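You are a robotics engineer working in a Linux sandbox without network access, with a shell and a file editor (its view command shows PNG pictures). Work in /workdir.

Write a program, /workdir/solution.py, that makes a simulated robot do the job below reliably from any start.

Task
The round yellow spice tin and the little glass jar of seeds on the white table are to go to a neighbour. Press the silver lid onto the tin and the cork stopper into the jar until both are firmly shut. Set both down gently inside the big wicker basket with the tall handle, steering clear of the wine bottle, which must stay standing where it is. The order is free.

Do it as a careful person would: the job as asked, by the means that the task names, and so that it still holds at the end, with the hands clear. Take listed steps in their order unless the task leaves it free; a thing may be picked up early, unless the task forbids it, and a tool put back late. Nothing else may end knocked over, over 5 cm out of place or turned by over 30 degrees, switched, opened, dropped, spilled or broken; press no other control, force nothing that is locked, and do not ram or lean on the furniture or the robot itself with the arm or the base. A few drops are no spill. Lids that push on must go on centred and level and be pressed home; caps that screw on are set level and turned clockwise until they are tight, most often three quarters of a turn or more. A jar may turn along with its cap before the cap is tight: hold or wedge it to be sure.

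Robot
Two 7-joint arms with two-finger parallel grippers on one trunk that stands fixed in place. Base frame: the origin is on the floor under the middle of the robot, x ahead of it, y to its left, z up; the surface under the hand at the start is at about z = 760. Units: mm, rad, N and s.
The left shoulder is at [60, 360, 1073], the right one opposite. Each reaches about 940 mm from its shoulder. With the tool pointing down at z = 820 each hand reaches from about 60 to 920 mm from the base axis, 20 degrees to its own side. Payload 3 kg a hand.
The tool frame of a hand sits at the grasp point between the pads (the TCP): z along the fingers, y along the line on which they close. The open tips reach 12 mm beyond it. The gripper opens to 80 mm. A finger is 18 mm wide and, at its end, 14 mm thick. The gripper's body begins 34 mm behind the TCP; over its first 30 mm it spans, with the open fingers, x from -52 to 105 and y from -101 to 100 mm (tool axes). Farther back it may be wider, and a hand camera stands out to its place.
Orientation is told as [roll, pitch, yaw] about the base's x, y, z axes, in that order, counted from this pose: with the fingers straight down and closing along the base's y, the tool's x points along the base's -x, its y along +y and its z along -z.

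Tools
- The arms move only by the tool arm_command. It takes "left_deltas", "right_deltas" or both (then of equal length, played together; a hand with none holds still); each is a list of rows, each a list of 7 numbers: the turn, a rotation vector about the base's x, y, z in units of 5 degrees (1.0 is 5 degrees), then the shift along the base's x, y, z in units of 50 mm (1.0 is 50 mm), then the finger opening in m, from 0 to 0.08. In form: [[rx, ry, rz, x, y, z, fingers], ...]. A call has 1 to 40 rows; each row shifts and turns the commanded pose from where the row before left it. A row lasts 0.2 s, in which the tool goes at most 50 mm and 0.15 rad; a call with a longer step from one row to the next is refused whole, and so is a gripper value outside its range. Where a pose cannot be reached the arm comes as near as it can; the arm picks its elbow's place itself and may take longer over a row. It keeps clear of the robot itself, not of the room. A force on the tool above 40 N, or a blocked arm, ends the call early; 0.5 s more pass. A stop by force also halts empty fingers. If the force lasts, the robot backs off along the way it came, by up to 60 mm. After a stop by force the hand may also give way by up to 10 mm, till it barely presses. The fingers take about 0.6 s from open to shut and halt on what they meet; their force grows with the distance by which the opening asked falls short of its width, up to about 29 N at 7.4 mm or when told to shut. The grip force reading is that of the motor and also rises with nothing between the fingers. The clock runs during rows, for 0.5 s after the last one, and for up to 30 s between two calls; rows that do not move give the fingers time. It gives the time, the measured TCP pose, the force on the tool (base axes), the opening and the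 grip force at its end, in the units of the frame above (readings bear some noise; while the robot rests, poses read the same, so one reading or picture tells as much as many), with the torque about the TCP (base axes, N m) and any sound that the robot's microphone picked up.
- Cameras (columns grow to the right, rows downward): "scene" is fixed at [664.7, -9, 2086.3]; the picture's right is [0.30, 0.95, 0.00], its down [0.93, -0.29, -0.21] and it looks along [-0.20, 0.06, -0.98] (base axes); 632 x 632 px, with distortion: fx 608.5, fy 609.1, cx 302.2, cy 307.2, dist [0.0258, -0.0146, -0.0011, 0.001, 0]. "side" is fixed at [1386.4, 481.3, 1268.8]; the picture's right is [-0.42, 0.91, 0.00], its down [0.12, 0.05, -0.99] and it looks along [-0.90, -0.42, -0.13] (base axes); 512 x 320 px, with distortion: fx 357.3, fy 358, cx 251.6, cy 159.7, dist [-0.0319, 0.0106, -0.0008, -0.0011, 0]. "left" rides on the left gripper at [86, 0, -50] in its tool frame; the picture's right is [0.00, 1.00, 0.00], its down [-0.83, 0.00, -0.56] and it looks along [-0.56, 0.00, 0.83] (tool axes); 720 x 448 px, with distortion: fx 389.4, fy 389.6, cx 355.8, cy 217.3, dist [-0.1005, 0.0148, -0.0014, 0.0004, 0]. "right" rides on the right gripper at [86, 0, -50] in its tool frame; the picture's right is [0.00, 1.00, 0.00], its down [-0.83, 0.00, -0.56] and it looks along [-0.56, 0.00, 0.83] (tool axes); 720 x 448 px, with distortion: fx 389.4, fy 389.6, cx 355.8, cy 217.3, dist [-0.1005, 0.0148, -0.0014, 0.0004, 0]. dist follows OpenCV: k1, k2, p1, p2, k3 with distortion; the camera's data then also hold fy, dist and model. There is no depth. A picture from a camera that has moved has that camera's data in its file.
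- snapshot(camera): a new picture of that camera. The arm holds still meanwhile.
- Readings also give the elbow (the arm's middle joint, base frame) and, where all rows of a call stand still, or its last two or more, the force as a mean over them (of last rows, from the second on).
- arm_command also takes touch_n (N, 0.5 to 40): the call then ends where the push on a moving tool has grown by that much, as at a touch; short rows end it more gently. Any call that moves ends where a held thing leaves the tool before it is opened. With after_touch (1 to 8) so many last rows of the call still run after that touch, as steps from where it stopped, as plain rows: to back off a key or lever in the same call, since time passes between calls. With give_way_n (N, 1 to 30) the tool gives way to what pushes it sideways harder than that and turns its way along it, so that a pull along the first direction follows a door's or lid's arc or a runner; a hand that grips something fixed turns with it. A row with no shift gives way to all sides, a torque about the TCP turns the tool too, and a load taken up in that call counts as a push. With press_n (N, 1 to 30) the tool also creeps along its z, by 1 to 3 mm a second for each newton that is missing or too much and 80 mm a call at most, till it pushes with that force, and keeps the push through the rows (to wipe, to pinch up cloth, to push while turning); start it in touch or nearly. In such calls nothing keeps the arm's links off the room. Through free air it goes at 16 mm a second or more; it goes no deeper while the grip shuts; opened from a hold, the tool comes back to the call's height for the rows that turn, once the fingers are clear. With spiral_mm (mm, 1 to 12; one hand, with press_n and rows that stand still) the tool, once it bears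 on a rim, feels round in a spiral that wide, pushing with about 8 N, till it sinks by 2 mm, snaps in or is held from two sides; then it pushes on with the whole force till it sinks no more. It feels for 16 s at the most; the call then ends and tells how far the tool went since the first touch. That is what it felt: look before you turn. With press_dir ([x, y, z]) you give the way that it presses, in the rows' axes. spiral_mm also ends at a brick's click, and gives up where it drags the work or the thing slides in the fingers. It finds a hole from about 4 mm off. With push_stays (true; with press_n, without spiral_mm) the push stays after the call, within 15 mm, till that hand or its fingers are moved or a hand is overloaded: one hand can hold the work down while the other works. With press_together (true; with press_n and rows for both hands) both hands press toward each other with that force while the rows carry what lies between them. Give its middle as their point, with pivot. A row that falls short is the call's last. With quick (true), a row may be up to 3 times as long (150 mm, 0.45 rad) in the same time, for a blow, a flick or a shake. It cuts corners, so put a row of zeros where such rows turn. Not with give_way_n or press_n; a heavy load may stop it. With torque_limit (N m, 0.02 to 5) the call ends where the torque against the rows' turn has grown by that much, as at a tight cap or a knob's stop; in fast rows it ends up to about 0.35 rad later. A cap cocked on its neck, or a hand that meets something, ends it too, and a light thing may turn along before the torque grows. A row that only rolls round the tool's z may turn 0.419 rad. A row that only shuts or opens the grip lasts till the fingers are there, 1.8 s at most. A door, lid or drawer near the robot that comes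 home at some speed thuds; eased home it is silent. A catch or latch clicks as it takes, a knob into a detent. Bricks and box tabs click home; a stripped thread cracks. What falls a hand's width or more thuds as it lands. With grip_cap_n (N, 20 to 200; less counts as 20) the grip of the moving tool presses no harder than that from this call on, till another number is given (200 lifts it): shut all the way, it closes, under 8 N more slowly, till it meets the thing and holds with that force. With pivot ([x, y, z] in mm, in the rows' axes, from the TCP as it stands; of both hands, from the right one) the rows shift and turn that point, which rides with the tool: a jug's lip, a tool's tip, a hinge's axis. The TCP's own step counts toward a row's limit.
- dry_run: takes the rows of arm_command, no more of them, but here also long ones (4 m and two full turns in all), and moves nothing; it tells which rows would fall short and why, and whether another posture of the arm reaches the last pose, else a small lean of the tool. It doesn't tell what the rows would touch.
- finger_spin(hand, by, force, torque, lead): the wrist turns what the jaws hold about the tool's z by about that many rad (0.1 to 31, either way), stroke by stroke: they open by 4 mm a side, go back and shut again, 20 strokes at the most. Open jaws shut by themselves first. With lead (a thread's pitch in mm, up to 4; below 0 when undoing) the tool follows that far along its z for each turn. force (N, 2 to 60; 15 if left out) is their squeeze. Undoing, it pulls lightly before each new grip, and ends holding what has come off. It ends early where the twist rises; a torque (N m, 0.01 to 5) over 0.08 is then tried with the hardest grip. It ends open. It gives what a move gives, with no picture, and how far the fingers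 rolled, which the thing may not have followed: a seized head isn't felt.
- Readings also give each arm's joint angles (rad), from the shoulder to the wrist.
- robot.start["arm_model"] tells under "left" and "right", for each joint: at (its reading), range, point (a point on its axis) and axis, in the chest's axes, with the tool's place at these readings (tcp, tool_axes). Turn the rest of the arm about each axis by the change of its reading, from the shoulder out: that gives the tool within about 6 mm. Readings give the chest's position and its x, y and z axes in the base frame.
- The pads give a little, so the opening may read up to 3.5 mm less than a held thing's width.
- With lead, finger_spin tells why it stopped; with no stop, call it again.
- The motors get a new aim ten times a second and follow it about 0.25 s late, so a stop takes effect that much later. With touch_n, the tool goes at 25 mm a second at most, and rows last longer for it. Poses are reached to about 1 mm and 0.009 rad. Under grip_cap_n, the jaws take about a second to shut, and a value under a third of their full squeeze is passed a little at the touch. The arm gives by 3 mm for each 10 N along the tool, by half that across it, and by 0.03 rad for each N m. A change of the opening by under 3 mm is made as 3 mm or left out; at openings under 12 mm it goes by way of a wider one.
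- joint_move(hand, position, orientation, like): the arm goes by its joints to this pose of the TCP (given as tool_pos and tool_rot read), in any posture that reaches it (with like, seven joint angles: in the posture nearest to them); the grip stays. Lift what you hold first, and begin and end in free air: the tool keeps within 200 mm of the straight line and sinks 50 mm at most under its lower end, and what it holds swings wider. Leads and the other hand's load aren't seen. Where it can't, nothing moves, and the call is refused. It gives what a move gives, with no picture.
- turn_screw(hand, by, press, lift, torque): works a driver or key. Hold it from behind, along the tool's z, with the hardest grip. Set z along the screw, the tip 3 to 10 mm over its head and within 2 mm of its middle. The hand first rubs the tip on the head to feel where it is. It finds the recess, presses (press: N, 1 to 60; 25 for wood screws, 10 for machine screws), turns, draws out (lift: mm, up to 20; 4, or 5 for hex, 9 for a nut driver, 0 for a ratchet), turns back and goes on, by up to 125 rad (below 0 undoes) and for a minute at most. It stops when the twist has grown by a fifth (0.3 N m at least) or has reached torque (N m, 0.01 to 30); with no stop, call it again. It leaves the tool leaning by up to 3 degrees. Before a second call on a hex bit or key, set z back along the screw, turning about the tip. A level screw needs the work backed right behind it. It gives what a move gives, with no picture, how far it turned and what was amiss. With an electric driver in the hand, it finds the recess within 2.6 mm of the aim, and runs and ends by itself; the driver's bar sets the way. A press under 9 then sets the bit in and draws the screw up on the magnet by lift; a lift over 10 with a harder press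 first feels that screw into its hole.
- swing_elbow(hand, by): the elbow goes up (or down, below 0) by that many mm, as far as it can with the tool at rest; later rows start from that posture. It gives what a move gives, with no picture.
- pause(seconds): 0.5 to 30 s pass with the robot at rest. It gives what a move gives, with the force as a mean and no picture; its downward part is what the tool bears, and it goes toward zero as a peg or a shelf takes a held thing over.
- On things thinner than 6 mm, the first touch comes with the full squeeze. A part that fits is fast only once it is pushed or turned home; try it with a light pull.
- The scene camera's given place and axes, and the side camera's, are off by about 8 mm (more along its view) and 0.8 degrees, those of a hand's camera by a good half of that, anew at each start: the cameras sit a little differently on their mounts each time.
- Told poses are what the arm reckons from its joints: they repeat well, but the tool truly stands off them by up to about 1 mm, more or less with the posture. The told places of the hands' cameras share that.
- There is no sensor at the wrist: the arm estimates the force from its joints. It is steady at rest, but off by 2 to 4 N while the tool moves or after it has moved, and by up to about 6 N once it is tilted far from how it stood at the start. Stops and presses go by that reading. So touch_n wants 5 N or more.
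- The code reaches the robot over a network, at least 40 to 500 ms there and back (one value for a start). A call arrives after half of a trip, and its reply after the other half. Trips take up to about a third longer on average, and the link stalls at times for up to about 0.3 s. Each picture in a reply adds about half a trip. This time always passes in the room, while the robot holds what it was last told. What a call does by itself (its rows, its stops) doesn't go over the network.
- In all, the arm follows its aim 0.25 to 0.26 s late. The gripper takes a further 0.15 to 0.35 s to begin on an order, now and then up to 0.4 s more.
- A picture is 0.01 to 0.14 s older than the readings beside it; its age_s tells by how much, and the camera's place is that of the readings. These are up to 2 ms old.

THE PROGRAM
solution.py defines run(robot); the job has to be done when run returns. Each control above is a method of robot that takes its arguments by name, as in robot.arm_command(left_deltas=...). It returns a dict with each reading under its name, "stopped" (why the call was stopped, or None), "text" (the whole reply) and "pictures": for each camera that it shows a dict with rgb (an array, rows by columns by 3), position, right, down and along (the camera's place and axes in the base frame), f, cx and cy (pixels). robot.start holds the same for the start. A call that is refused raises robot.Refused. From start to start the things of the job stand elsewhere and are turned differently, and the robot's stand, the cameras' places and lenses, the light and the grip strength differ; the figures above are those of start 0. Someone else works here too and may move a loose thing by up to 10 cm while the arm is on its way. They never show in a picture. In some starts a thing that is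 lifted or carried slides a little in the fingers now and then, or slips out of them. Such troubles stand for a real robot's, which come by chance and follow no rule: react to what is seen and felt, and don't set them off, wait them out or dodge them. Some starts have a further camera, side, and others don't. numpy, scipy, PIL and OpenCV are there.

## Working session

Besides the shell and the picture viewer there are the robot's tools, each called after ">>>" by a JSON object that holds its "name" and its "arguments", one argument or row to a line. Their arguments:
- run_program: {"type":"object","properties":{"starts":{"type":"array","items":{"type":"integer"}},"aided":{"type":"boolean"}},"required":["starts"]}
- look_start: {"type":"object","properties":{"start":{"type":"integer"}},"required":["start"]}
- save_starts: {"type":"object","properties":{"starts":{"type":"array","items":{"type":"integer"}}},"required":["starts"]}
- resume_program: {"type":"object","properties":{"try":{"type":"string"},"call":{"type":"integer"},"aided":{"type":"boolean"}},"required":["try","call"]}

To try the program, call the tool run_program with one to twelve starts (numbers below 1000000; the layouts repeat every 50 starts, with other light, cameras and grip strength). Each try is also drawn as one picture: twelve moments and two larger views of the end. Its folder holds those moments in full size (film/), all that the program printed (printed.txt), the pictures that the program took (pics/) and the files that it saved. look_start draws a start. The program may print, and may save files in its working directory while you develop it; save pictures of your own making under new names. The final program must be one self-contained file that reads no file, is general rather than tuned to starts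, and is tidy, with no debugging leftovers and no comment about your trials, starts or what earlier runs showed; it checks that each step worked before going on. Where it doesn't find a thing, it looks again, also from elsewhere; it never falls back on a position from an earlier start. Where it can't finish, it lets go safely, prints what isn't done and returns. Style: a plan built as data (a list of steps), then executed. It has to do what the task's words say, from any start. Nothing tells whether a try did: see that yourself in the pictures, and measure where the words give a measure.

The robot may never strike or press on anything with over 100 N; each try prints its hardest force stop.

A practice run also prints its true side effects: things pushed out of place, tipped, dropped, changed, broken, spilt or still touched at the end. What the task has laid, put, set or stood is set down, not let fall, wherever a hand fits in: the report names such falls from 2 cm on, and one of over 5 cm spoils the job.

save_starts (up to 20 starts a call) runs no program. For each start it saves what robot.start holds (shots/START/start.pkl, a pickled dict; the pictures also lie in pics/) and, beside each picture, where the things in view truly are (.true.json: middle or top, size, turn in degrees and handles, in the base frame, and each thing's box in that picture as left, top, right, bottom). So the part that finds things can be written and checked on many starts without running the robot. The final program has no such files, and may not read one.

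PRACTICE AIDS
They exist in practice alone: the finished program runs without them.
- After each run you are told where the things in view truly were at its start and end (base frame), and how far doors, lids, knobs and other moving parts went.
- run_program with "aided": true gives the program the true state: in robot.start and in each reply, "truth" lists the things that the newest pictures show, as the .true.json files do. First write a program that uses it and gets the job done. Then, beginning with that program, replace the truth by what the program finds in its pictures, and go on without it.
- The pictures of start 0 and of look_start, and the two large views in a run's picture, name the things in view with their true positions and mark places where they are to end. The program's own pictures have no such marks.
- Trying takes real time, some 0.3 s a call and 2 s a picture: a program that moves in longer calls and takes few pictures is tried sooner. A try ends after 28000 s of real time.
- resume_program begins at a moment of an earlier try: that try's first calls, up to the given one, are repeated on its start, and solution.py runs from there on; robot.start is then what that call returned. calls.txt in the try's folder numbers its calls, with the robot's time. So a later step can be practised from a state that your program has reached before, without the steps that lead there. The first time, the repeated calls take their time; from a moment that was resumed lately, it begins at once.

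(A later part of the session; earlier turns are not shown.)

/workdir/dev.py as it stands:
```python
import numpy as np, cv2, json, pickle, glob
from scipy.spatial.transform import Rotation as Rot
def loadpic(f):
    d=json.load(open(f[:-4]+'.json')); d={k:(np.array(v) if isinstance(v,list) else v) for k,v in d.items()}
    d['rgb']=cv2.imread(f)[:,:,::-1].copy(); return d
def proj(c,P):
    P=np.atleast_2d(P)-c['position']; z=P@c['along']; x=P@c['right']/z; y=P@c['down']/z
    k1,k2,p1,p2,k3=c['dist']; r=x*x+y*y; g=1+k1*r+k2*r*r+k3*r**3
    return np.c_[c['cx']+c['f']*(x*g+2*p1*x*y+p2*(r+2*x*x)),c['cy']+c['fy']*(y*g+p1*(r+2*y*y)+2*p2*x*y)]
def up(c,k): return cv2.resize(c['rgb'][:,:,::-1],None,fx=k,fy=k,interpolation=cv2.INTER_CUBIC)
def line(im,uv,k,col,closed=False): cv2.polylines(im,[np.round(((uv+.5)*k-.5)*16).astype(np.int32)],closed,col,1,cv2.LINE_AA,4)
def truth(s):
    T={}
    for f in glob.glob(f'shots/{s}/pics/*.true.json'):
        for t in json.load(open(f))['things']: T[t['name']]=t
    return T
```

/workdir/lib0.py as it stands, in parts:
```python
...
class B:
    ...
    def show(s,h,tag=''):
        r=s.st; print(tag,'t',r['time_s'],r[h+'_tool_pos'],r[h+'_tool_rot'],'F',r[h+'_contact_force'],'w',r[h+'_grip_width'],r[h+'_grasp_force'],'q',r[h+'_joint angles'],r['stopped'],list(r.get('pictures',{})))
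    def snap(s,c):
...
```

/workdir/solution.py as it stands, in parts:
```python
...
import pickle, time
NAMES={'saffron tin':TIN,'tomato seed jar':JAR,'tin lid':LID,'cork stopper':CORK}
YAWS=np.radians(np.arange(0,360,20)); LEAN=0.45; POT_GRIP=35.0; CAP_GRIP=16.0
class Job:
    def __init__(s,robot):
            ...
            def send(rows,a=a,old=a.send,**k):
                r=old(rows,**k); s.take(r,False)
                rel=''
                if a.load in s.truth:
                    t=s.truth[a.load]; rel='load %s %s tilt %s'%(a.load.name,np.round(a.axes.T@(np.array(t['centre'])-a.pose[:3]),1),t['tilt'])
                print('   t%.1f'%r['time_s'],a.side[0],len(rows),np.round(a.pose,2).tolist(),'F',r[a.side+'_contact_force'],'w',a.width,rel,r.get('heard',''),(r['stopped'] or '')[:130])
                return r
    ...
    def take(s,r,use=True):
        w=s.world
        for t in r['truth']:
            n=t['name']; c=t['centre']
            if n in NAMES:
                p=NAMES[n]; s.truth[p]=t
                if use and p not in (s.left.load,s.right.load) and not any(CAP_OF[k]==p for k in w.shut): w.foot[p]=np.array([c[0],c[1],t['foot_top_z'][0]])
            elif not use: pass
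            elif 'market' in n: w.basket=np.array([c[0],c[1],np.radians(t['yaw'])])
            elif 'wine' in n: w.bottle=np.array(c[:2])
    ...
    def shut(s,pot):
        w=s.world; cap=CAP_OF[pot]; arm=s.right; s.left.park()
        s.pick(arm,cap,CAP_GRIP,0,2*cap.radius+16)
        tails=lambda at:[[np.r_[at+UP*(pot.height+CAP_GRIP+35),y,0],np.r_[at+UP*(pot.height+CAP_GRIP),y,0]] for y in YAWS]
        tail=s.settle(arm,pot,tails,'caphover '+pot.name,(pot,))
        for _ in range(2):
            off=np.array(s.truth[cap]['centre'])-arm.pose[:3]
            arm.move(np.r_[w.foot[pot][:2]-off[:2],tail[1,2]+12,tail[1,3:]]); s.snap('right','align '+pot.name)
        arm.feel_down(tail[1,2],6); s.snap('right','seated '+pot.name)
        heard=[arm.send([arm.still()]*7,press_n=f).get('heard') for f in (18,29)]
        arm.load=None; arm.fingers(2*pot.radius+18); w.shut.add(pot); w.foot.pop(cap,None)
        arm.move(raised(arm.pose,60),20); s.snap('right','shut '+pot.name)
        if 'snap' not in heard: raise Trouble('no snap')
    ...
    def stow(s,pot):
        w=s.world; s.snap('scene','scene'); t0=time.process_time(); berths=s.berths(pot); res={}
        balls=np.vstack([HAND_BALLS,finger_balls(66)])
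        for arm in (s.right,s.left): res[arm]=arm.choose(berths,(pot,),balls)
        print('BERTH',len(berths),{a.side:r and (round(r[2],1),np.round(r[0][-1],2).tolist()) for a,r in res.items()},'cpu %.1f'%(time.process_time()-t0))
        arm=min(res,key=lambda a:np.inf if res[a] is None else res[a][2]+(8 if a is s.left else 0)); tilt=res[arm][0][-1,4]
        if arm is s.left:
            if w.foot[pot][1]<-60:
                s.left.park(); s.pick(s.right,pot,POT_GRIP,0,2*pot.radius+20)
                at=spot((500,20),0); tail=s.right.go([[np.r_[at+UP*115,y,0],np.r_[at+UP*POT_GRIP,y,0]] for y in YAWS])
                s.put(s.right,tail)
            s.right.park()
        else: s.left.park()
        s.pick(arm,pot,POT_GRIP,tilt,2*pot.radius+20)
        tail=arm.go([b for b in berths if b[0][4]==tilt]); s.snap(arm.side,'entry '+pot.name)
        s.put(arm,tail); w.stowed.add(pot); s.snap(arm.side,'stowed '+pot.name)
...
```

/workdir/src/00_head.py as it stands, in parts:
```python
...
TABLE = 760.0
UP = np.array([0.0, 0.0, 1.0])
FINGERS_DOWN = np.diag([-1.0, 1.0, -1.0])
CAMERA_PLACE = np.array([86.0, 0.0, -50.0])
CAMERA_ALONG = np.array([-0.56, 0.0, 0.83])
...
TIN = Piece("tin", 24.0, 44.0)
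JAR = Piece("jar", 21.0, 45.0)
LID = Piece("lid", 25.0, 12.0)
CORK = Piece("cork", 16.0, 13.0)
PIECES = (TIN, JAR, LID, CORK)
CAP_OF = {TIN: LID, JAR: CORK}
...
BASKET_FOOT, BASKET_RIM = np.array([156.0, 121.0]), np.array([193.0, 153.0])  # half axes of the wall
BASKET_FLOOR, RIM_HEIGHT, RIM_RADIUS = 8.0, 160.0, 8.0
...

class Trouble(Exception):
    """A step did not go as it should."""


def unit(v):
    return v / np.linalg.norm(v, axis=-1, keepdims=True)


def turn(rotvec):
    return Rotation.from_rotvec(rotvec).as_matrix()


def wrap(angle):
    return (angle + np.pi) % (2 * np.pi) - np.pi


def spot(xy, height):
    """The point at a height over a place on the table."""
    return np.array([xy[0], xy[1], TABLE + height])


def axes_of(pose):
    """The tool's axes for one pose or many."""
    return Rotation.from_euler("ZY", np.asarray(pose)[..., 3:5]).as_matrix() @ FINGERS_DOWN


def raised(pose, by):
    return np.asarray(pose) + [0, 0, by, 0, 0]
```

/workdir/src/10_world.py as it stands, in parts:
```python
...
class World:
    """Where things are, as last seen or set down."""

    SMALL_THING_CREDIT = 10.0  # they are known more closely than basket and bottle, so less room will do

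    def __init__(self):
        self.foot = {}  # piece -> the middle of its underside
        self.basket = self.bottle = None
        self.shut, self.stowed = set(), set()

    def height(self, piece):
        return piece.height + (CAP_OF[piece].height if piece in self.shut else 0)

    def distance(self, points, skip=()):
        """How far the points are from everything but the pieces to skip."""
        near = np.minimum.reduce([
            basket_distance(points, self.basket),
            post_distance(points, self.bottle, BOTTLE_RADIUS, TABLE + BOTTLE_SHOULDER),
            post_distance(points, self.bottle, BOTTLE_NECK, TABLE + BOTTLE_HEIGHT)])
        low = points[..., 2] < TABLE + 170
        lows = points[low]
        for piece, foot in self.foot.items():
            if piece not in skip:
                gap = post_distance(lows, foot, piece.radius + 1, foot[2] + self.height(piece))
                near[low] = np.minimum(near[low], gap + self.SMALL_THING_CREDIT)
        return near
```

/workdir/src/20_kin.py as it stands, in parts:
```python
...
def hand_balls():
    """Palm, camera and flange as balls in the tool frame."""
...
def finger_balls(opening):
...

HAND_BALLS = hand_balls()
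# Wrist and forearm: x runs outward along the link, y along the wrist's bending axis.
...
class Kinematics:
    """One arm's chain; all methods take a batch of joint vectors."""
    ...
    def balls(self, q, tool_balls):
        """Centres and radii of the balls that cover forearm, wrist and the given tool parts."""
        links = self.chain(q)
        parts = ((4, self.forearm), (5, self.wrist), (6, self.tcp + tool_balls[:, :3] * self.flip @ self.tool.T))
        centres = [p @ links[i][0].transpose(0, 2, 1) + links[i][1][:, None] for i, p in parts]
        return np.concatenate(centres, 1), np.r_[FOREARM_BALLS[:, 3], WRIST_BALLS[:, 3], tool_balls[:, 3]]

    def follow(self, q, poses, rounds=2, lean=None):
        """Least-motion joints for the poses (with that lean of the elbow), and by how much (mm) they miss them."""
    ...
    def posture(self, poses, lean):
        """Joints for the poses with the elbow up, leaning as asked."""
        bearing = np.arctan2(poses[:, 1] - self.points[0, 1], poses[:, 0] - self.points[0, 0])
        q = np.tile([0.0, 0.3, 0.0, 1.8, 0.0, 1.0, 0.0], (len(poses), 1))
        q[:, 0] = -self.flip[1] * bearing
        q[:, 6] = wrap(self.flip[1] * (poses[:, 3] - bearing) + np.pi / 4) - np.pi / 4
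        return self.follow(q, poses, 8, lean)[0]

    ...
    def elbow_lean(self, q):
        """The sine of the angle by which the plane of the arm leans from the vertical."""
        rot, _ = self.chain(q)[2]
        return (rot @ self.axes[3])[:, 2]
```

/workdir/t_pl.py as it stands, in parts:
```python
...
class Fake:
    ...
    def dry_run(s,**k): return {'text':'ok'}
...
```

```bash
cd /workdir && cat > src/30_arm.py <<'E'


# ---------------------------------------------------------------- moving an arm

class Arm:
    """One arm: tries ways out on its model, then drives the best one."""

    LEAST_ROOM = 8.0
    PARK = {"left": (300.0, 680.0, 1280.0, 0.0, 0.0), "right": (300.0, -640.0, 1280.0, 0.0, 0.0)}

    def __init__(self, robot, side, world):
        self.robot, self.side, self.world = robot, side, world
        start = robot.start
        self.model = Kinematics(start["arm_model"][side], np.array(start["chest position"]), start["chest axes"],
                                mirrored=side == "right")
        self.opening = 80.0
        self.load = None  # the piece in the fingers
        self.load_foot = np.zeros(3)  # the middle of its underside, in the tool frame
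        self.pose = np.zeros(5)
        self.note(start)

    def note(self, reply):
        """Take over the readings of a reply."""
        self.joints = np.array(reply[self.side + "_joint angles"])
        self.width = reply[self.side + "_grip_width"]
        self.axes = Rotation.from_euler("xyz", reply[self.side + "_tool_rot"]).as_matrix() @ FINGERS_DOWN
        yaw = self.pose[3] + wrap(np.arctan2(-self.axes[0, 1], self.axes[1, 1]) - self.pose[3])
        self.pose = np.r_[reply[self.side + "_tool_pos"], yaw, np.arctan2(self.axes[2, 0], -self.axes[2, 2])]

    def outline(self):
        """Balls round the hand, in the tool frame, and round its load, upright about the tool's middle."""
        load = np.zeros((0, 4))
        if self.load:
            load = piece_balls(self.load.radius, self.world.height(self.load), -(self.axes @ self.load_foot)[2])
        return np.vstack([HAND_BALLS, finger_balls(self.width)]), load

    # -- planning

    def trace(self, joints, ways, outline, skip=()):
        """Follow ways (rows of poses) on the model: the room on each leg, the strain on the arm, its last joints."""
        hand, load = outline
        rooms, slack, missed = [], np.inf, 0.0
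        for start, end in zip(ways.swapaxes(0, 1), ways.swapaxes(0, 1)[1:]):
            room = np.inf
            for share in np.linspace(0, 1, int(travel(end - start).max() / 32) + 2)[bool(rooms):]:
                poses = start + share * (end - start)
                joints, miss = self.model.follow(joints, poses)
                slack, missed = np.minimum(slack, self.model.slack(joints)), np.maximum(missed, miss)
                centres, radii = self.model.balls(joints, hand)
                centres = np.concatenate([centres, poses[:, None, :3] + load[:, :3]], 1)
                room = np.minimum(room, (self.world.distance(centres, skip) - np.r_[radii, load[:, 3]]).min(1))
            rooms.append(room)
        strain = np.exp(-slack / 0.15) + 10 * np.maximum(missed - 3, 0) + 1000 * np.maximum(0.05 - slack, 0)
        return np.array(rooms).T, strain, joints

    def ways_to(self, tails):
        """Ways from here to each tail (a row of poses): over several heights and either way round."""
        here, ways, owners = self.pose, [], []
        for index, tail in enumerate(tails):
            near = wrap(tail[0][3] - here[3])
            for swing in {near, near - 2 * np.pi * np.sign(near)} if abs(near) > 1 else {near}:
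                goal = np.array(tail) + [0, 0, 0, here[3] + swing - tail[0][3], 0]
                low = max(here[2], goal[0, 2])
                for height, drawn_in in ((low, 0), (low, 1), (low + 110, 0), (max(low, TABLE + 440), 0)):
                    middle = (here + goal[0]) / 2
                    if drawn_in:
                        middle[:2] += 130 * unit(self.model.home - middle[:2])
                    over = np.array([here, middle, goal[0]])
                    over[:, 2] = height
                    ways.append(np.vstack([here, over, goal]))
                    owners.append(index)
        return np.array(ways), np.array(owners)

    def choose(self, tails, skip=(), least_room=LEAST_ROOM):
        """The best way to one of the tails, or None."""
        ways, owners = self.ways_to(tails)
        rooms, strain, joints = self.trace(np.tile(self.joints, (len(ways), 1)), ways, self.outline(), skip)
        cost = (travel(np.diff(ways, axis=1)).sum(1) / 200 + 12 * np.exp(-np.maximum(rooms, -20) / 14).sum(1)
                + 6 * strain + 8 * self.model.elbow_lean(joints) ** 2)
        here = self.trace(self.joints[None], np.array([[self.pose, self.pose]]), self.outline(), skip)[0].min()
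        fit = (strain < 3) & (rooms[:, 2:].min(1) >= least_room) & (rooms[:, :2].min(1) >= min(least_room, here - 2))
        for best in np.flatnonzero(fit)[np.argsort(cost[fit])][:12]:
            if self.reaches(ways[best][1:]):
                return ways[best][1:]
        return None

    def reaches(self, way):
        reply = self.robot.dry_run(**{self.side + "_deltas": self.rows(way, 400, 0.5)})
        return "fall short" not in reply["text"]

    def go(self, tails, skip=(), least_room=LEAST_ROOM):
        """Drive to the first pose of the best tail and return that tail."""
        way, count = self.choose(tails, skip, least_room), len(tails[0])
        if way is None:
            raise Trouble(f"the {self.side} arm finds no clear way")
        self.move(way[:len(way) - count + 1], step=30 if self.load else 42)
        return way[len(way) - count:]

    # -- driving

    def rows(self, way, step, twist=0.14):
        """Command rows that lead from the measured pose through the poses of a way."""
        rows, pose, axes = [], self.pose, self.axes
        way = np.atleast_2d(way)
        for end in way + [0, 0, 0, 2 * np.pi * np.round((pose[3] - way[0, 3]) / (2 * np.pi)), 0]:
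            shift = end - pose
            count = int(np.ceil(max(np.linalg.norm(shift[:3]) / step, np.linalg.norm(shift[3:]) / twist)))
            for between in np.linspace(pose, end, count + 1)[1:]:
                swing = Rotation.from_matrix(axes_of(between) @ axes.T).as_rotvec()
                rows.append([*np.degrees(swing) / 5, *shift[:3] / count / 50, self.opening / 1000])
                axes = axes_of(between)
            pose = end
        return np.array(rows or [self.still()]).tolist()

    def still(self):
        return [0, 0, 0, 0, 0, 0, self.opening / 1000]

    def send(self, rows, **stops):
        reply = self.robot.arm_command(**{self.side + "_deltas": rows}, **stops)
        self.note(reply)
        self.check_load()
        return reply

    def move(self, way, step=20, **stops):
        """Follow a way through free air."""
        rows = self.rows(way, step)
        for first in range(0, len(rows), 40):
            stopped = self.send(rows[first:first + 40], **stops)["stopped"]
            if stopped:
                raise Trouble(stopped)
        if np.linalg.norm(self.pose[:3] - np.atleast_2d(way)[-1, :3]) > 20:
            raise Trouble(f"the {self.side} hand fell short of its goal")

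    def take_posture(self, joints):
        """Swing the elbow to the given joints while the tool stays where it is."""
        between = np.linspace(self.joints, joints, 8)
        centres, radii = self.model.balls(between, self.outline()[0])
        if np.abs(joints - self.joints).max() > 0.04 and (self.world.distance(centres) - radii).min() > self.LEAST_ROOM:
            angles = Rotation.from_matrix(self.axes @ FINGERS_DOWN).as_euler("xyz")
            self.note(self.robot.joint_move(hand=self.side, position=self.pose[:3].tolist(),
                                            orientation=angles.tolist(), like=joints.tolist()))
            self.check_load()

    def check_load(self):
        if self.load and self.width < 2 * self.load.radius - 8:
            lost, self.load = self.load, None
            raise Trouble(f"the {lost.name} has left the fingers")

    def fingers(self, opening):
        self.opening = opening
        self.send([self.still()])

    def feel_down(self, expected, spare):
        """Lower the hand till it bears on something near the expected height."""
        for _ in range(4):
            target = np.r_[self.pose[:2], expected - spare, self.pose[3:]]
            if self.send(self.rows(target, 2.0)[:40], touch_n=5.0)["stopped"] and self.pose[2] < expected + spare:
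                return
        raise Trouble(f"the {self.side} hand felt no support where it should")

    def park(self):
        goal = np.array(self.PARK[self.side])
        if np.linalg.norm(self.pose[:3] - goal[:3]) > 30:
            self.go([[goal]])


# ---------------------------------------------------------------- places in the basket

@dataclass
class Berth:
    """A place on the basket's floor with the way down to it."""
    arm: Arm
    way: np.ndarray  # poses, from above the rim down to the floor
    joints: np.ndarray  # the posture in which to begin
    room: float


class BerthSearch:
    """Breeds ways into the basket that keep the whole arm clear of rim and handle.

    A candidate is a place on the floor (along and across the basket), the hand's yaw and tilt, the elbow's lean
    and the slopes and bend of the way out. Its kind tells which half of the basket it leaves by
    and which side of the hand faces the handle.
    """

    LOW = np.array([-70, -70, -1.1, 0.0, -0.6, -0.3, -0.6, -60, -60])
    HIGH = np.array([110, 70, 1.1, 0.45, 0.6, 1.0, 0.6, 60, 60])
    RISES = np.array([0.0, 45.0, 130.0, 250.0])

    def __init__(self, arm, pot, tilt=None, grip=POT_GRIP, inward=0.0):
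        self.arm, self.pot, self.tilt, self.grip, self.inward = arm, pot, tilt, grip, inward
        self.outline = (np.vstack([HAND_BALLS, finger_balls(2 * pot.radius + RELEASE)]),
                        piece_balls(pot.radius, arm.world.height(pot), grip))

    def ways(self, genes, kinds):
        along, across, yaw, tilt, _, out, aside, bend_out, bend_aside = genes.T
        basket = self.arm.world.basket
        heading, flipped = basket[2] + np.pi * (kinds % 2), kinds // 2
        drift = 1j * aside + out
        back = np.exp(1j * yaw) * (drift * np.exp(-1j * yaw)).real  # the fingers leave the pot without a side step
        steps = np.stack([0 * drift, back, drift, drift], 1) * self.RISES
        steps[:, -1] += bend_out + 1j * bend_aside
        places = basket[0] + 1j * basket[1] + ((along + 1j * across)[:, None] + steps) * np.exp(1j * heading)[:, None]
        tilt = tilt * (1 - 2 * flipped) if self.tilt is None else np.full(len(genes), self.tilt)
        return np.stack(np.broadcast_arrays(places.real, places.imag, TABLE + BASKET_FLOOR + self.grip + self.RISES,
                                            (heading + yaw + np.pi * flipped)[:, None], tilt[:, None]), 2)

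    def rate(self, genes, kinds):
        ways, lean = self.ways(genes, kinds), genes[:, 4]
        rooms, strain, joints = self.arm.trace(self.arm.model.posture(ways[:, 0], lean), ways, self.outline, (self.pot,))
        room = -4 * np.log(np.exp(-rooms / 4).sum(1)) + 3 - 8 * strain
        return room - 6 * lean ** 2 - self.inward * genes[:, 0], room, ways, joints

    def best(self):
        chance = np.random.default_rng(0)
        genes, kinds = chance.uniform(self.LOW, self.HIGH, (1200, 9)), chance.integers(0, 4, 1200)
        genes[:, 5] = 0.2 + genes[:, 3] + chance.normal(0, 0.15, 1200)
        genes[:, 6:] *= 0.4
        for spread in np.geomspace(0.14, 0.02, 10):
            order = np.argsort(-self.rate(genes, kinds)[0])
            kept = np.sort(np.concatenate([np.flatnonzero(kinds[order] == kind)[:6] for kind in range(4)]))
            parents = order[np.r_[kept, kept[np.minimum(chance.exponential(9, 260).astype(int), len(kept) - 1)]]]
            genes, kinds = genes[parents], kinds[parents]
            genes[len(kept):] += chance.normal(0, spread, (260, 9)) * (self.HIGH - self.LOW)
            genes = np.clip(genes, self.LOW, self.HIGH)
        score, room, ways, joints = self.rate(genes, kinds)
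        best = score.argmax()
        return Berth(self.arm, ways[best, ::-1], joints[best], room[best])
E
python - <<'E'
s=open('/workdir/src/20_kin.py').read()
s=s.replace('''HAND_BALLS = hand_balls()''','''def piece_balls(radius, height, grip):
    """Balls round an upright piece whose foot lies grip below the origin."""
    return np.array([[(radius - 6) * np.cos(a), (radius - 6) * np.sin(a), z - grip, 7.5]
                     for a in np.arange(8) * np.pi / 4 for z in (5, height - 5)])


HAND_BALLS = hand_balls()''')
open('/workdir/src/20_kin.py','w').write(s)
s=open('/workdir/src/00_head.py').read()
s=s.replace('''

class Trouble''','''
CAP_GRIP, POT_GRIP = 16.0, 37.0  # how high above its foot a piece is taken
RELEASE = 15.0  # how much wider than a piece the fingers open to let it go


class Trouble''',1)
s+='''

def travel(shift):
    """The length of a change of pose, turns counted in."""
    return np.linalg.norm(shift * [1, 1, 1, 150, 250], axis=-1)
'''
open('/workdir/src/00_head.py','w').write(s)
E
cat > t_be2.py <<'E'
from dev import *
import sys,time
exec(''.join(open(f'src/{f}.py').read() for f in ('00_head','10_world','20_kin','30_arm')))
np.set_printoptions(precision=2,suppress=True,linewidth=220)
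class Fake:
    def __init__(s,n): s.start=pickle.load(open(f'shots/{n}/start.pkl','rb'))
for n in map(int,sys.argv[1:]):
    f=Fake(n); T=truth(n); w=World(); b=T['market basket']; w.basket=np.array([*b['centre'][:2],np.radians(b['yaw'])]); w.bottle=np.array(T['wine bottle']['centre'][:2]); w.shut={TIN,JAR}
    s='%2d %s'%(n,np.r_[w.basket[:2],b['yaw']].astype(int)); t=time.process_time()
    for h in ('right','left'):
        a=Arm(f,h,w); s+=' | '+h[0]
        for inward in (0,.06,.15):
            w.foot={}; A=BerthSearch(a,TIN,inward=inward).best(); w.foot[TIN]=A.way[-1,:3]-UP*POT_GRIP; B=BerthSearch(a,JAR).best()
            s+='  %2.0f/%2.0f d%3.0f'%(A.room,B.room,np.linalg.norm(A.way[-1,:2]-B.way[-1,:2]))
    print(s,'%.0fs'%(time.process_time()-t),flush=True)
E
export OMP_NUM_THREADS=1 OPENBLAS_NUM_THREADS=1; (python t_be2.py $(seq 0 19) > /tmp/a.txt &  python t_be2.py $(seq 20 39) > /tmp/b.txt; wait); cat /tmp/a.txt /tmp/b.txt
```

```text
 0 [ 514  285 -177] | r  25/15 d 51  25/15 d 52  19/18 d 80 | l  24/19 d 59  24/16 d 55  20/22 d 64 22s
 1 [518 179  92] | r  28/20 d 58  28/22 d 60  27/24 d 62 | l  25/21 d 57  26/22 d 59  25/20 d 57 21s
 2 [477 250   0] | r  25/17 d 54  19/18 d 82  19/20 d 80 | l  22/14 d 52  22/16 d 52  15/22 d 67 21s
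 3 [490 260 125] | r  16/14 d 58  16/13 d 54  20/13 d 53 | l  26/17 d 56  24/21 d 61  25/24 d 76 21s
 4 [461 271  -2] | r  25/14 d 88  25/16 d 52  18/25 d102 | l  20/12 d 52  15/15 d 64  14/15 d 82 22s
 5 [ 640  211 -180] | r  23/13 d 51  17/16 d 72  17/23 d 68 | l  28/23 d 70  28/23 d 66  28/23 d 67 22s
 6 [490 260 125] | r  15/13 d 59  16/13 d 53   1/11 d 58 | l  26/18 d 55  23/21 d 59  22/24 d 63 22s
 7 [519 177 -85] | r  26/17 d 54  27/21 d 60  18/22 d 72 | l  24/23 d 61  23/21 d 63  16/24 d 91 21s
 8 [484 195 -97] | r  28/23 d 63  28/26 d 62  28/26 d 66 | l  24/19 d 98  23/18 d 77  21/21 d 56 20s
 9 [529 325  92] | r  26/19 d 55  24/18 d 53  16/20 d 66 | l  24/19 d 54  23/16 d 55  20/24 d 61 22s
10 [ 462  226 -178] | r  25/16 d 52  24/18 d 54  16/20 d 86 | l  21/16 d 55  21/18 d 59  16/19 d 98 23s
11 [472 340  87] | r  28/19 d 54  28/23 d 65  27/26 d 63 | l  23/17 d 55  23/18 d 53  18/24 d 92 22s
12 [543 376 -88] | r  18/ 4 d 42  17/ 4 d 39   2/ 7 d 44 | l  25/16 d 53  24/16 d 53  18/19 d 96 24s
13 [540 260 125] | r  16/11 d 51  17/11 d 51  15/12 d 52 | l  27/19 d 56  28/25 d 68  27/26 d 66 23s
14 [565  96 -94] | r  28/19 d 58  27/21 d 58  26/25 d 66 | l  24/24 d 62  23/24 d 62  17/25 d 94 22s
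15 [590 260 125] | r   9/ 6 d124   9/ 8 d114  -11/ 6 d128 | l  27/25 d 64  27/26 d 65  28/25 d 62 23s
16 [540 260 125] | r  14/12 d 53  17/12 d 53  15/13 d 53 | l  26/18 d 56  27/23 d 60  27/24 d 69 23s
17 [477 488 -84] | r  -4/-7 d  0  -4/-7 d  1  -5/-9 d  1 | l  24/16 d 53  24/17 d 54  18/25 d 97 23s
18 [495 196  84] | r  27/19 d 57  28/23 d 60  27/24 d 62 | l  24/22 d 60  23/20 d 61  23/20 d 56 21s
19 [602 159 -83] | r  25/15 d 53  25/16 d 53  17/18 d 78 | l  25/24 d 67  25/22 d 61  17/22 d 94 23s
20 [591 275  94] | r  25/14 d 54  22/17 d 56  19/16 d 61 | l  24/20 d 59  25/21 d 62  22/20 d 56 21s
21 [540 310 125] | r  13/ 1 d 50  13/ 2 d 49  12/ 4 d 50 | l  26/19 d 57  26/20 d 54  27/25 d 64 22s
22 [489 344  91] | r  27/19 d 54  27/20 d 56  26/21 d 60 | l  24/16 d 54  19/24 d 85  19/24 d 72 20s
23 [617 284  -7] | r  20/ 9 d 44  21/ 5 d 51  21/ 5 d 49 | l  27/20 d 58  27/23 d 66  18/27 d 75 23s
24 [575 235  82] | r  28/25 d 64  28/25 d 63  25/25 d 65 | l  24/17 d 78  23/17 d 71  24/19 d 55 21s
25 [547 462 -91] | r  -11/-12 d  3  -11/-12 d  1  -11/-12 d  2 | l  24/15 d 52  24/19 d 57  18/24 d100 22s
26 [586 169 -87] | r  24/16 d 54  25/21 d 60  17/22 d 81 | l  24/22 d 68  25/21 d 77  17/24 d 96 22s
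27 [574 181  92] | r  28/21 d 56  27/18 d 56  25/22 d 61 | l  25/23 d 68  23/22 d 60  24/22 d 58 20s
28 [589 222  -6] | r  24/16 d 53  25/17 d 52  14/17 d 91 | l  22/22 d 60  27/23 d 61  19/18 d 79 21s
29 [ 517  452 -100] | r   4/-7 d  0   4/-7 d  2   4/-7 d  1 | l  25/18 d 53  24/21 d 59  17/25 d 90 23s
30 [546 471  93] | r  -18/-19 d  3  -18/-18 d  5  -18/-19 d  2 | l  25/15 d102  24/18 d 53  19/25 d109 24s
31 [512 511 -76] | r  -41/-41 d  0  -40/-41 d  5  -42/-41 d 25 | l  25/16 d 52  18/19 d100  16/19 d 80 23s
32 [569 218 178] | r  25/16 d 53  18/19 d 89  18/25 d100 | l  27/19 d 56  28/19 d 56  18/23 d 84 23s
33 [479 261 -95] | r  28/19 d 59  29/24 d 77  28/26 d 67 | l  24/17 d 71  25/17 d 82  20/22 d 58 24s
34 [540 260 125] | r  15/12 d 54  17/12 d 54  16/13 d 53 | l  27/19 d 57  28/25 d 68  28/25 d 69 23s
35 [510 282 -82] | r  27/19 d 58  27/19 d 55  15/24 d 81 | l  24/22 d 72  23/19 d 73  22/21 d 59 22s
36 [516 295 -76] | r  25/15 d 54  24/16 d 55  17/17 d 62 | l  23/24 d 64  25/21 d 58  25/22 d 57 22s
37 [540 210 125] | r  14/10 d 95  18/10 d 81   7/13 d 57 | l  27/23 d 63  25/23 d 63  27/24 d 64 22s
38 [464 294 -80] | r  26/16 d 51  25/20 d 58  18/23 d 73 | l  23/23 d 60  24/23 d 61  19/23 d 60 22s
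39 [540 260 125] | r  15/12 d 48  17/12 d 53  15/13 d 53 | l  27/18 d 56  28/25 d 68  27/26 d 63 23s
```

```bash
cd /workdir && python - <<'E'
s=open('/workdir/src/10_world.py').read()
s=s.replace('''    SMALL_THING_CREDIT = 10.0  # they are known more closely than basket and bottle, so less room will do

''','')
s=s.replace('''                near[low] = np.minimum(near[low], gap + self.SMALL_THING_CREDIT)''','''                credit = 6.0 if piece in self.stowed else 10.0  # pieces are known more closely than the basket
                near[low] = np.minimum(near[low], gap + credit)''')
open('/workdir/src/10_world.py','w').write(s)
E
cat > src/aided_job.py <<'E'


# ---------------------------------------------------------------- aided job (development)
import pickle, time
NAMES={'saffron tin':TIN,'tomato seed jar':JAR,'tin lid':LID,'cork stopper':CORK}
YAWS=np.radians(np.arange(0,360,20))
class Job:
    def __init__(s,robot):
        s.robot=robot; s.world=World(); s.right=Arm(robot,'right',s.world); s.left=Arm(robot,'left',s.world); s.log=[]; s.truth={}; s.other={}; s.heard=[]
        s.take(robot.start); s.world.foot[LID]=spot(s.world.bottle+[-300,-220],0); s.world.foot[CORK]=spot(s.world.bottle+[-170,-220],0); s.stower=None
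        for a in (s.left,s.right):
            def note(r,a=a,old=a.note):
                old(r); s.take(r,False); rel=''
                if r.get('heard'): s.heard.append(r['heard'])
                if a.load in s.truth:
                    t=s.truth[a.load]; rel='load %s %s tilt %s'%(a.load.name,np.round(a.axes.T@(np.array(t['centre'])-a.pose[:3]),1),t['tilt'])
                print('   t%.1f'%r['time_s'],a.side[0],np.round(a.pose,2).tolist(),'F',r[a.side+'_contact_force'],'w',a.width,r[a.side+'_grasp_force'],rel,r.get('heard',''),(r['stopped'] or '')[:130])
            a.note=note
    def take(s,r,use=True):
        w=s.world
        for t in r['truth']:
            n=t['name']; c=t['centre']
            if n in NAMES:
                p=NAMES[n]; s.truth[p]=t
                if use and p not in (s.left.load,s.right.load) and not any(CAP_OF[k]==p for k in w.shut): w.foot[p]=np.array([c[0],c[1],t['foot_top_z'][0]])
                continue
            if n in s.other and np.abs(np.subtract(c,s.other[n])).max()>2: print('SHIFTED',n,s.other[n],c,t['yaw'])
            s.other[n]=c
            if not use: pass
            elif 'market' in n: w.basket=np.array([c[0],c[1],np.radians(t['yaw'])])
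            elif 'wine' in n: w.bottle=np.array(c[:2])
    def snap(s,cam,tag):
        r=s.robot.snapshot(camera=cam); s.take(r); a={'left':s.left,'right':s.right}.get(cam,s.right); print('  snap',len(s.log),cam,tag)
        s.log.append(dict(cam=cam,tag=tag,truth=r['truth'],tcp=a.pose[:3].copy(),axes=a.axes.copy(),width=a.width,load=a.load and a.load.name,joints=(s.left.joints,s.right.joints),shut=[p.name for p in s.world.shut]))
    def look_poses(s,target,distance,yaws=YAWS,tilts=(0,)):
        out=[]
        for y,t in itertools.product(yaws,tilts):
            R=axes_of([0,0,0,y,t]); out.append([np.r_[target-R@(CAMERA_PLACE+distance*CAMERA_ALONG),y,t]])
        return out
    def calib(s,arm,mid):
        used=[]
        for d in (430,330,270):
            yaws=[a for a in YAWS if all(abs(wrap(a-b))>1.1 for b in used)]
            try: arm.go(s.look_poses(mid,d,yaws,(0,.3)),least_room=30)
            except Trouble as e: print('calib',e); continue
            used.append(arm.pose[3]); s.snap(arm.side,'calib')
    def survey(s):
        w=s.world
        s.left.move(Arm.PARK['left'],42); s.right.move(Arm.PARK['right'],42); s.snap('scene','scene')
        s.calib(s.right,np.mean([w.foot[p] for p in PIECES],0))
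    def settle(s,arm,piece,tails,tag,skip):
        for _ in range(5):
            at=s.world.foot[piece].copy(); tail=arm.go(tails(at),skip); s.snap(arm.side,tag); s.take(s.robot.pause(seconds=1))
            if np.linalg.norm(s.world.foot[piece]-at)<4: return tail
            print('MOVED',piece.name,at,s.world.foot[piece])
    def pick(s,arm,piece,grip,tilt):
        w=s.world; arm.fingers(min(80,2*piece.radius+24))
        if s.truth.get(piece,{'tilt':0})['tilt']>10: raise Trouble('tipped '+piece.name)
        tails=lambda at:[[np.r_[at+UP*(95 if grip<20 else 125),y,tilt],np.r_[at+UP*grip,y,tilt]] for y in YAWS]
        tail=s.settle(arm,piece,tails,'hover '+piece.name,(piece,))
        goal=np.r_[w.foot[piece]+UP*grip,tail[1,3:]]
        arm.move(np.r_[goal[:2],TABLE+w.height(piece)+24,goal[3:]]); s.snap(arm.side,'near '+piece.name)
        if np.linalg.norm(w.foot[piece][:2]-goal[:2])>4: print('MOVED late'); raise Trouble('moved')
        arm.move(goal,10); arm.fingers(0)
        arm.load=piece; arm.load_foot=arm.axes.T@(w.foot.pop(piece)-arm.pose[:3]); arm.check_load()
        s.snap(arm.side,'gripped '+piece.name)
        arm.move(raised(goal,30),10); arm.move(raised(goal,80),20)
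    def shut(s,pot):
        w=s.world; cap=CAP_OF[pot]; arm=s.right; s.left.park()
        if arm.load!=cap: s.pick(arm,cap,CAP_GRIP,0)
        tails=lambda at:[[np.r_[at+UP*(pot.height+CAP_GRIP+35),y,0],np.r_[at+UP*(pot.height+CAP_GRIP),y,0]] for y in YAWS]
        tail=s.settle(arm,pot,tails,'caphover '+pot.name,(pot,))
        for _ in range(2):
            off=np.array(s.truth[cap]['centre'])-arm.pose[:3]; seat=TABLE+pot.height+cap.height/2-off[2]
            arm.move(np.r_[w.foot[pot][:2]-off[:2],seat+12,tail[1,3:]])
        s.snap('right','align '+pot.name); s.heard=[]
        arm.feel_down(seat,6)
        for f in (18,24,29):
            if 'snap' not in s.heard: arm.send([arm.still()]*7,press_n=f)
        if 'snap' not in s.heard: arm.move(raised(arm.pose,50)); raise Trouble('no snap')
        arm.load=None; arm.fingers(2*pot.radius+18); w.shut.add(pot); w.foot.pop(cap,None)
        arm.move(raised(arm.pose,60),20); s.snap('right','shut '+pot.name)
    def plan(s,arm,pot):
        w=s.world; rest=[p for p in CAP_OF if p!=pot and p not in w.stowed]
        if not rest: b=BerthSearch(arm,pot).best(); return b.room,b
        out=[]; at=w.foot.get(pot); w.stowed.add(pot)
        for inward in (.07,.15):
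            b=BerthSearch(arm,pot,inward=inward).best(); w.foot[pot]=b.way[-1,:3]-UP*POT_GRIP
            out.append((min(b.room,BerthSearch(arm,rest[0]).best().room),b))
        w.foot[pot]=at; w.stowed.discard(pot)
        return max(out,key=lambda o:o[0])
    def relay(s,pot):
        w=s.world; s.left.park()
        corners=np.array([w.basket[:2],w.bottle]+[w.foot[pot][:2]]+s.known); rng=np.random.default_rng(0)
        P=np.c_[rng.dirichlet(np.ones(len(corners))*.4,3000)@corners,np.full(3000,TABLE+100)]
        room=np.minimum(w.distance(P,(pot,)),w.distance(P-UP*70,(pot,))+30); room[basket_level(P,w.basket)<1.1]=0
        sc=np.minimum(room,140)-.35*np.linalg.norm(P[:,:2]-s.left.model.points[0,:2],axis=1); at=spot(P[sc.argmax()],0); print('RELAY',at,room[sc.argmax()])
        s.pick(s.right,pot,POT_GRIP,0)
        s.put(s.right,s.right.go([[np.r_[at+UP*115,y,0],np.r_[at+UP*POT_GRIP,y,0]] for y in YAWS]))
    def stow(s,pot):
        w=s.world; t0=time.process_time()
        room,berth=s.plan(s.right,pot) if s.stower is not s.left else (-99,None)
        if room<17:
            r2,b2=s.plan(s.left,pot); print('right',room,'left',r2)
            if r2>room+4: room,berth=r2,b2
        arm=s.stower=berth.arm; tilt=berth.way[0,4]
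        print('BERTH',arm.side,round(room,1),round(berth.room,1),np.round(berth.way[[0,-1]],2).tolist(),'lean',arm.model.elbow_lean(berth.joints[None]),'cpu %.1f'%(time.process_time()-t0))
        if arm is s.left:
            if np.linalg.norm(w.foot[pot][:2]-arm.model.points[0,:2])>680: s.relay(pot)
            s.right.park()
            if not hasattr(s,'lc'): s.lc=1; s.calib(arm,w.foot[pot])
        else: s.left.park()
        if not w.stowed:
            arm.go(s.look_poses(spot(w.basket,160),520,tilts=(-.25,0,.25)),least_room=40); s.snap(arm.side,'basket')
        b0=w.basket.copy()
        s.pick(arm,pot,POT_GRIP,tilt)
        for _ in range(3):
            arm.go([berth.way[:1]]); arm.take_posture(berth.joints); s.snap(arm.side,'entry '+pot.name); s.snap('scene','entry '+pot.name)
            if np.abs(w.basket-b0).max()<3: break
            b0=w.basket.copy(); berth=BerthSearch(arm,pot,tilt=tilt,inward=0 if w.stowed else .1).best(); print('REPLAN',berth.room)
        way=berth.way+[0,0,0,2*np.pi*np.round((arm.pose[3]-berth.way[0,3])/2/np.pi),0]
        rooms,strain,q=arm.trace(arm.joints[None],way[None],arm.outline()); print('ENTRY dq',np.round(arm.joints-berth.joints,2),'rooms',rooms.round(1),strain,arm.reaches(way))
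        s.put(arm,way,q); w.stowed.add(pot); s.snap(arm.side,'stowed '+pot.name)
    def put(s,arm,tail,q=None):
        pot=arm.load; low=tail[-1]+(tail[-2]-tail[-1])*22/(tail[-2,2]-tail[-1,2])
        arm.move(np.vstack([tail[1:-1],low]),20); s.snap(arm.side,'low '+pot.name)
        arm.move((low+tail[-1])/2,10)
        arm.feel_down(tail[-1,2],14); s.world.foot[pot]=arm.pose[:3]+arm.axes@arm.load_foot
        print('PUT',np.round(s.world.foot[pot],1),s.truth[pot]['foot_top_z'],'' if q is None else np.round(arm.joints-q[0],2))
        arm.load=None; arm.fingers(2*pot.radius+RELEASE); arm.move(tail[-2],15); s.snap(arm.side,'released '+pot.name)
        if len(tail)>2: arm.move(tail[-3::-1],25)
def basket_level(P,b):
    d=(P[:,:2]-b[:2])@turn([0,0,b[2]])[:2,:2]; return np.linalg.norm(d/BASKET_RIM,axis=1)
def run(robot):
    j=Job(robot)
    try:
        j.survey(); j.known=[f[:2] for f in j.world.foot.values()]
        for step,pot in ((j.shut,TIN),(j.shut,JAR),(j.stow,TIN),(j.stow,JAR)):
            for n in range(3):
                print('STEP',step.__name__,pot.name)
                try: step(pot); break
                except Trouble as e:
                    print('TROUBLE',e); j.take(robot.pause(seconds=2)); a=j.stower or j.right; j.snap(a.side,'trouble'); j.snap('scene','trouble'); print({p.name:(t['centre'],t['tilt']) for p,t in j.truth.items()})
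                    if 'left the' not in str(e) and 'moved' not in str(e) and 'snap' not in str(e) or n==2: return
                    if not a.load: a.fingers(70)
                    if a.pose[2]<900: a.move(raised(a.pose,60)); j.snap(a.side,'trouble')
        j.left.park(); j.right.park(); j.snap('scene','end'); print('DONE')
    except Trouble as e: print('TROUBLE',e)
    finally: pickle.dump(j.log,open('log.pkl','wb'))
E
cat src/00_head.py src/10_world.py src/20_kin.py src/30_arm.py src/aided_job.py > solution.py; python -c "import solution"
```

```text
(no output)
```

>>> {"name": "run_program", "arguments": {
  "starts": [1,3],
  "aided": true
}}

```text
start 1: the program ran to its end; ended at 168 s after 121 calls; force stops 0; side effects: none; picture: runs/010_start1/film.png
truly, at the start (base frame, mm): saffron tin middle [606.0, -312.0, 782.0], turned -175.0 degrees; market basket middle [518.0, 179.0, 940.0], turned 92.0 degrees; tomato seed jar middle [677.0, -121.0, 782.0], turned -96.0 degrees; wine bottle middle [800.0, -20.0, 911.0], turned 90.0 degrees
truly, at the end (base frame, mm): saffron tin middle [514.0, 198.0, 795.0], turned -146.0 degrees; market basket middle [518.0, 179.0, 940.0], turned 92.0 degrees; tomato seed jar middle [533.0, 133.0, 795.0], turned 56.0 degrees; wine bottle middle [800.0, -20.0, 911.0], turned 90.0 degrees
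02  0.    0.02  0.01 -0.01 -0.01]
   t119.0 r [515.2, 198.6, 810.1, 1.9, -0.38] F [1.7, 2.5, 1.0] w 62.6 0.1   
   t120.2 r [520.3, 182.4, 849.4, 1.91, -0.37] F [0.2, 2.8, -1.0] w 62.6 0.0   
  snap 23 right released tin
   t123.7 r [520.2, 5.3, 1054.9, 1.9, -0.37] F [0.3, 1.2, -0.1] w 62.6 0.0   
  snap 24 right stowed tin
STEP stow jar
BERTH right 21.9 21.9 [[553.32, 62.1, 1055.0, 5.45, 0.35], [531.37, 136.18, 805.0, 5.45, 0.35]] lean [0.10571658] cpu 1.8
   t127.1 r [520.2, 5.5, 1054.8, 1.9, -0.37] F [0.4, 1.2, -0.2] w 65.7 0.1   
   t131.2 r [677.6, -121.2, 884.7, 2.79, 0.35] F [0.4, 0.1, -1.6] w 65.7 0.1   
  snap 25 right hover jar
   t134.3 r [676.7, -121.6, 842.2, 2.79, 0.35] F [-1.7, 0.7, -3.0] w 65.7 0.0   
  snap 26 right near jar
   t136.1 r [677.2, -121.1, 796.7, 2.79, 0.35] F [-1.8, -0.1, -0.2] w 65.7 0.1   
   t137.9 r [677.0, -121.1, 797.0, 2.79, 0.35] F [-1.6, 0.0, -0.5] w 40.9 31.2   
  snap 27 right gripped jar
   t139.5 r [677.2, -120.9, 827.4, 2.79, 0.34] F [-0.4, 0.9, -0.9] w 40.9 31.1 load jar [-5.   0.2 13.5] tilt 1  
   t140.8 r [676.9, -121.1, 877.2, 2.79, 0.34] F [0.8, -0.5, -2.2] w 40.9 30.6 load jar [-4.4  0.8 13.5] tilt 0  
   t148.0 r [552.6, 61.2, 1054.5, 5.45, 0.35] F [0.8, 1.0, 0.0] w 40.9 31.0 load jar [-5.4  0.1 13.5] tilt 0  
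   t149.5 r [552.7, 61.9, 1054.3, 5.45, 0.35] F [0.0, 1.6, -0.6] w 40.9 30.7 load jar [-5.7 -0.4 13.2] tilt 0  
  snap 28 right entry jar
  snap 29 scene entry jar
ENTRY dq [ 0. -0. -0.  0.  0. -0.  0.] rooms [[27.5 22.2 22.6]] [0.01005195] True
   t153.5 r [535.0, 131.9, 827.3, 5.45, 0.35] F [0.4, 2.1, -0.6] w 40.9 30.4 load jar [-4.9 -0.  13.4] tilt 0  
  snap 30 right low jar
   t154.8 r [533.1, 133.8, 816.1, 5.45, 0.35] F [0.7, 1.8, -1.0] w 40.9 30.8 load jar [-5.3 -0.5 13.1] tilt 0  
   t156.7 r [534.2, 134.3, 809.7, 5.46, 0.35] F [1.1, 2.1, -0.9] w 40.6 30.6 load jar [-5.1 -0.4 13.8] tilt 0  stopped in row 7 (right hand): the force on the tool changed by as much as was asked; the commanded pose now lies on the row's lin
PUT [534.2 134.1 772.7] [773.0, 818.0] [ 0.01 -0.01 -0.01 -0.    0.01  0.01 -0.02]
   t157.9 r [533.5, 134.1, 809.8, 5.46, 0.35] F [1.2, 2.1, -0.7] w 56.7 0.1   
   t159.2 r [539.0, 127.5, 849.9, 5.45, 0.35] F [0.2, 3.0, -1.1] w 56.7 0.0   
  snap 31 right released jar
   t162.1 r [553.9, 62.0, 1055.5, 5.45, 0.35] F [0.9, 1.4, -0.1] w 56.7 0.1   
  snap 32 right stowed jar
   t167.9 r [299.1, -640.0, 1279.4, 6.29, 0.0] F [0.5, 3.0, -1.6] w 56.7 0.1   
  snap 33 scene end
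DONE

start 3: the program ran to its end; ended at 223 s after 138 calls; force stops 0; side effects: saffron tin was let fall 5 cm into its place; picture: runs/010_start3/film.png
truly, at the start (base frame, mm): saffron tin middle [670.0, -88.0, 782.0], turned 175.0 degrees; market basket middle [490.0, 260.0, 940.0], turned 125.0 degrees; tomato seed jar middle [639.0, -162.0, 782.0], turned 160.0 degrees; wine bottle middle [750.0, -20.0, 911.0], turned 90.0 degrees
truly, at the end (base frame, mm): saffron tin middle [438.0, -125.0, 784.0], turned 122.0 degrees; market basket middle [490.0, 260.0, 940.0], turned 125.0 degrees; tomato seed jar middle [641.0, -161.0, 782.0], turned 161.0 degrees; wine bottle middle [750.0, -20.0, 911.0], turned 90.0 degrees
T [468.3 -88.8 762. ] [760.0, 804.0] 
   t147.6 r [468.2, -89.3, 798.7, 1.05, -0.0] F [0.6, -1.1, 2.4] w 62.7 0.0   
   t149.6 r [468.7, -89.0, 875.0, 1.04, -0.0] F [0.5, -2.5, 1.2] w 62.7 0.0   
  snap 26 right released tin
   t156.6 r [300.9, -640.6, 1280.2, 0.01, 0.01] F [0.5, -0.8, 1.5] w 62.7 0.0   
   t162.4 l [391.3, 46.6, 1067.1, -1.04, -0.0] F [1.1, -0.7, 0.9] w 80.1 0.3   
  snap 27 left calib
   t166.9 l [441.4, -97.8, 1003.6, 0.35, 0.3] F [1.5, -0.2, 0.4] w 80.1 0.2   
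  snap 28 left calib
   t172.9 l [476.1, -80.7, 945.3, -2.44, 0.3] F [1.5, -1.8, -0.8] w 80.1 0.1   
  snap 29 left calib
   t178.6 l [587.5, 223.7, 1340.0, -3.5, 0.26] F [1.9, -1.7, 0.3] w 80.1 0.0   
  snap 30 left basket
   t180.3 l [587.4, 223.7, 1340.2, -3.49, 0.26] F [1.6, -1.7, 0.1] w 72.0 0.1   
   t185.8 l [468.4, -89.0, 885.2, -2.44, -0.41] F [1.1, 0.3, 2.0] w 72.0 0.1   
  snap 31 left hover tin
   t189.3 l [468.9, -87.6, 839.1, -2.44, -0.4] F [1.3, -0.4, 0.6] w 72.0 0.0   
  snap 32 left near tin
   t191.6 l [467.2, -87.7, 796.9, -2.45, -0.39] F [1.8, 0.4, 0.2] w 72.0 0.0   
   t193.7 l [467.5, -88.4, 797.0, -2.45, -0.39] F [1.8, 0.4, 0.1] w 48.0 37.5   
  snap 33 left gripped tin
   t195.7 l [468.1, -87.8, 826.7, -2.44, -0.4] F [1.3, -0.1, -0.6] w 48.0 38.0 load tin [ 6.2 -0.6 13.4] tilt 1  
   t197.3 l [468.3, -88.4, 877.5, -2.45, -0.4] F [1.5, 0.3, 0.2] w 38.1 0.1 load tin [-13.2  -1.7 104.7] tilt 85  stopped in row 3 (left hand): the held thing left the tool; the commanded pose is now the measured one
TROUBLE the tin has left the fingers
  snap 34 left trouble
  snap 35 scene trouble
{'tin': ([438.0, -125.0, 784.0], 90), 'jar': ([641.0, -161.0, 782.0], 0), 'lid': ([414.0, -140.0, 784.0], 90), 'cork': ([641.0, -161.0, 812.0], 0)}
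   t202.4 l [468.1, -88.3, 877.5, -2.45, -0.4] F [1.1, 0.4, 0.2] w 69.9 0.2   
   t203.8 l [468.1, -88.0, 936.9, -2.45, -0.39] F [1.6, -1.7, 0.3] w 69.9 0.0   
  snap 36 left trouble
STEP stow tin
right -99 left 23.87227178725075
BERTH left 23.9 24.5 [[461.67, 369.54, 1055.0, 5.0, -0.4], [508.2, 222.65, 805.0, 5.0, -0.4]] lean [-0.67871509] cpu 7.3
   t217.2 l [683.2, 329.3, 1302.4, -2.8, -0.01] F [1.0, -1.1, 0.3] w 69.9 0.1   
  snap 37 left basket
   t219.1 l [683.1, 329.1, 1302.0, -2.8, -0.0] F [1.1, -0.5, -0.3] w 72.9 0.1   
TROUBLE tipped tin
  snap 38 left trouble
  snap 39 scene trouble
{'tin': ([438.0, -125.0, 784.0], 90), 'jar': ([641.0, -161.0, 782.0], 0), 'lid': ([414.0, -140.0, 784.0], 90), 'cork': ([641.0, -161.0, 812.0], 0)}
```

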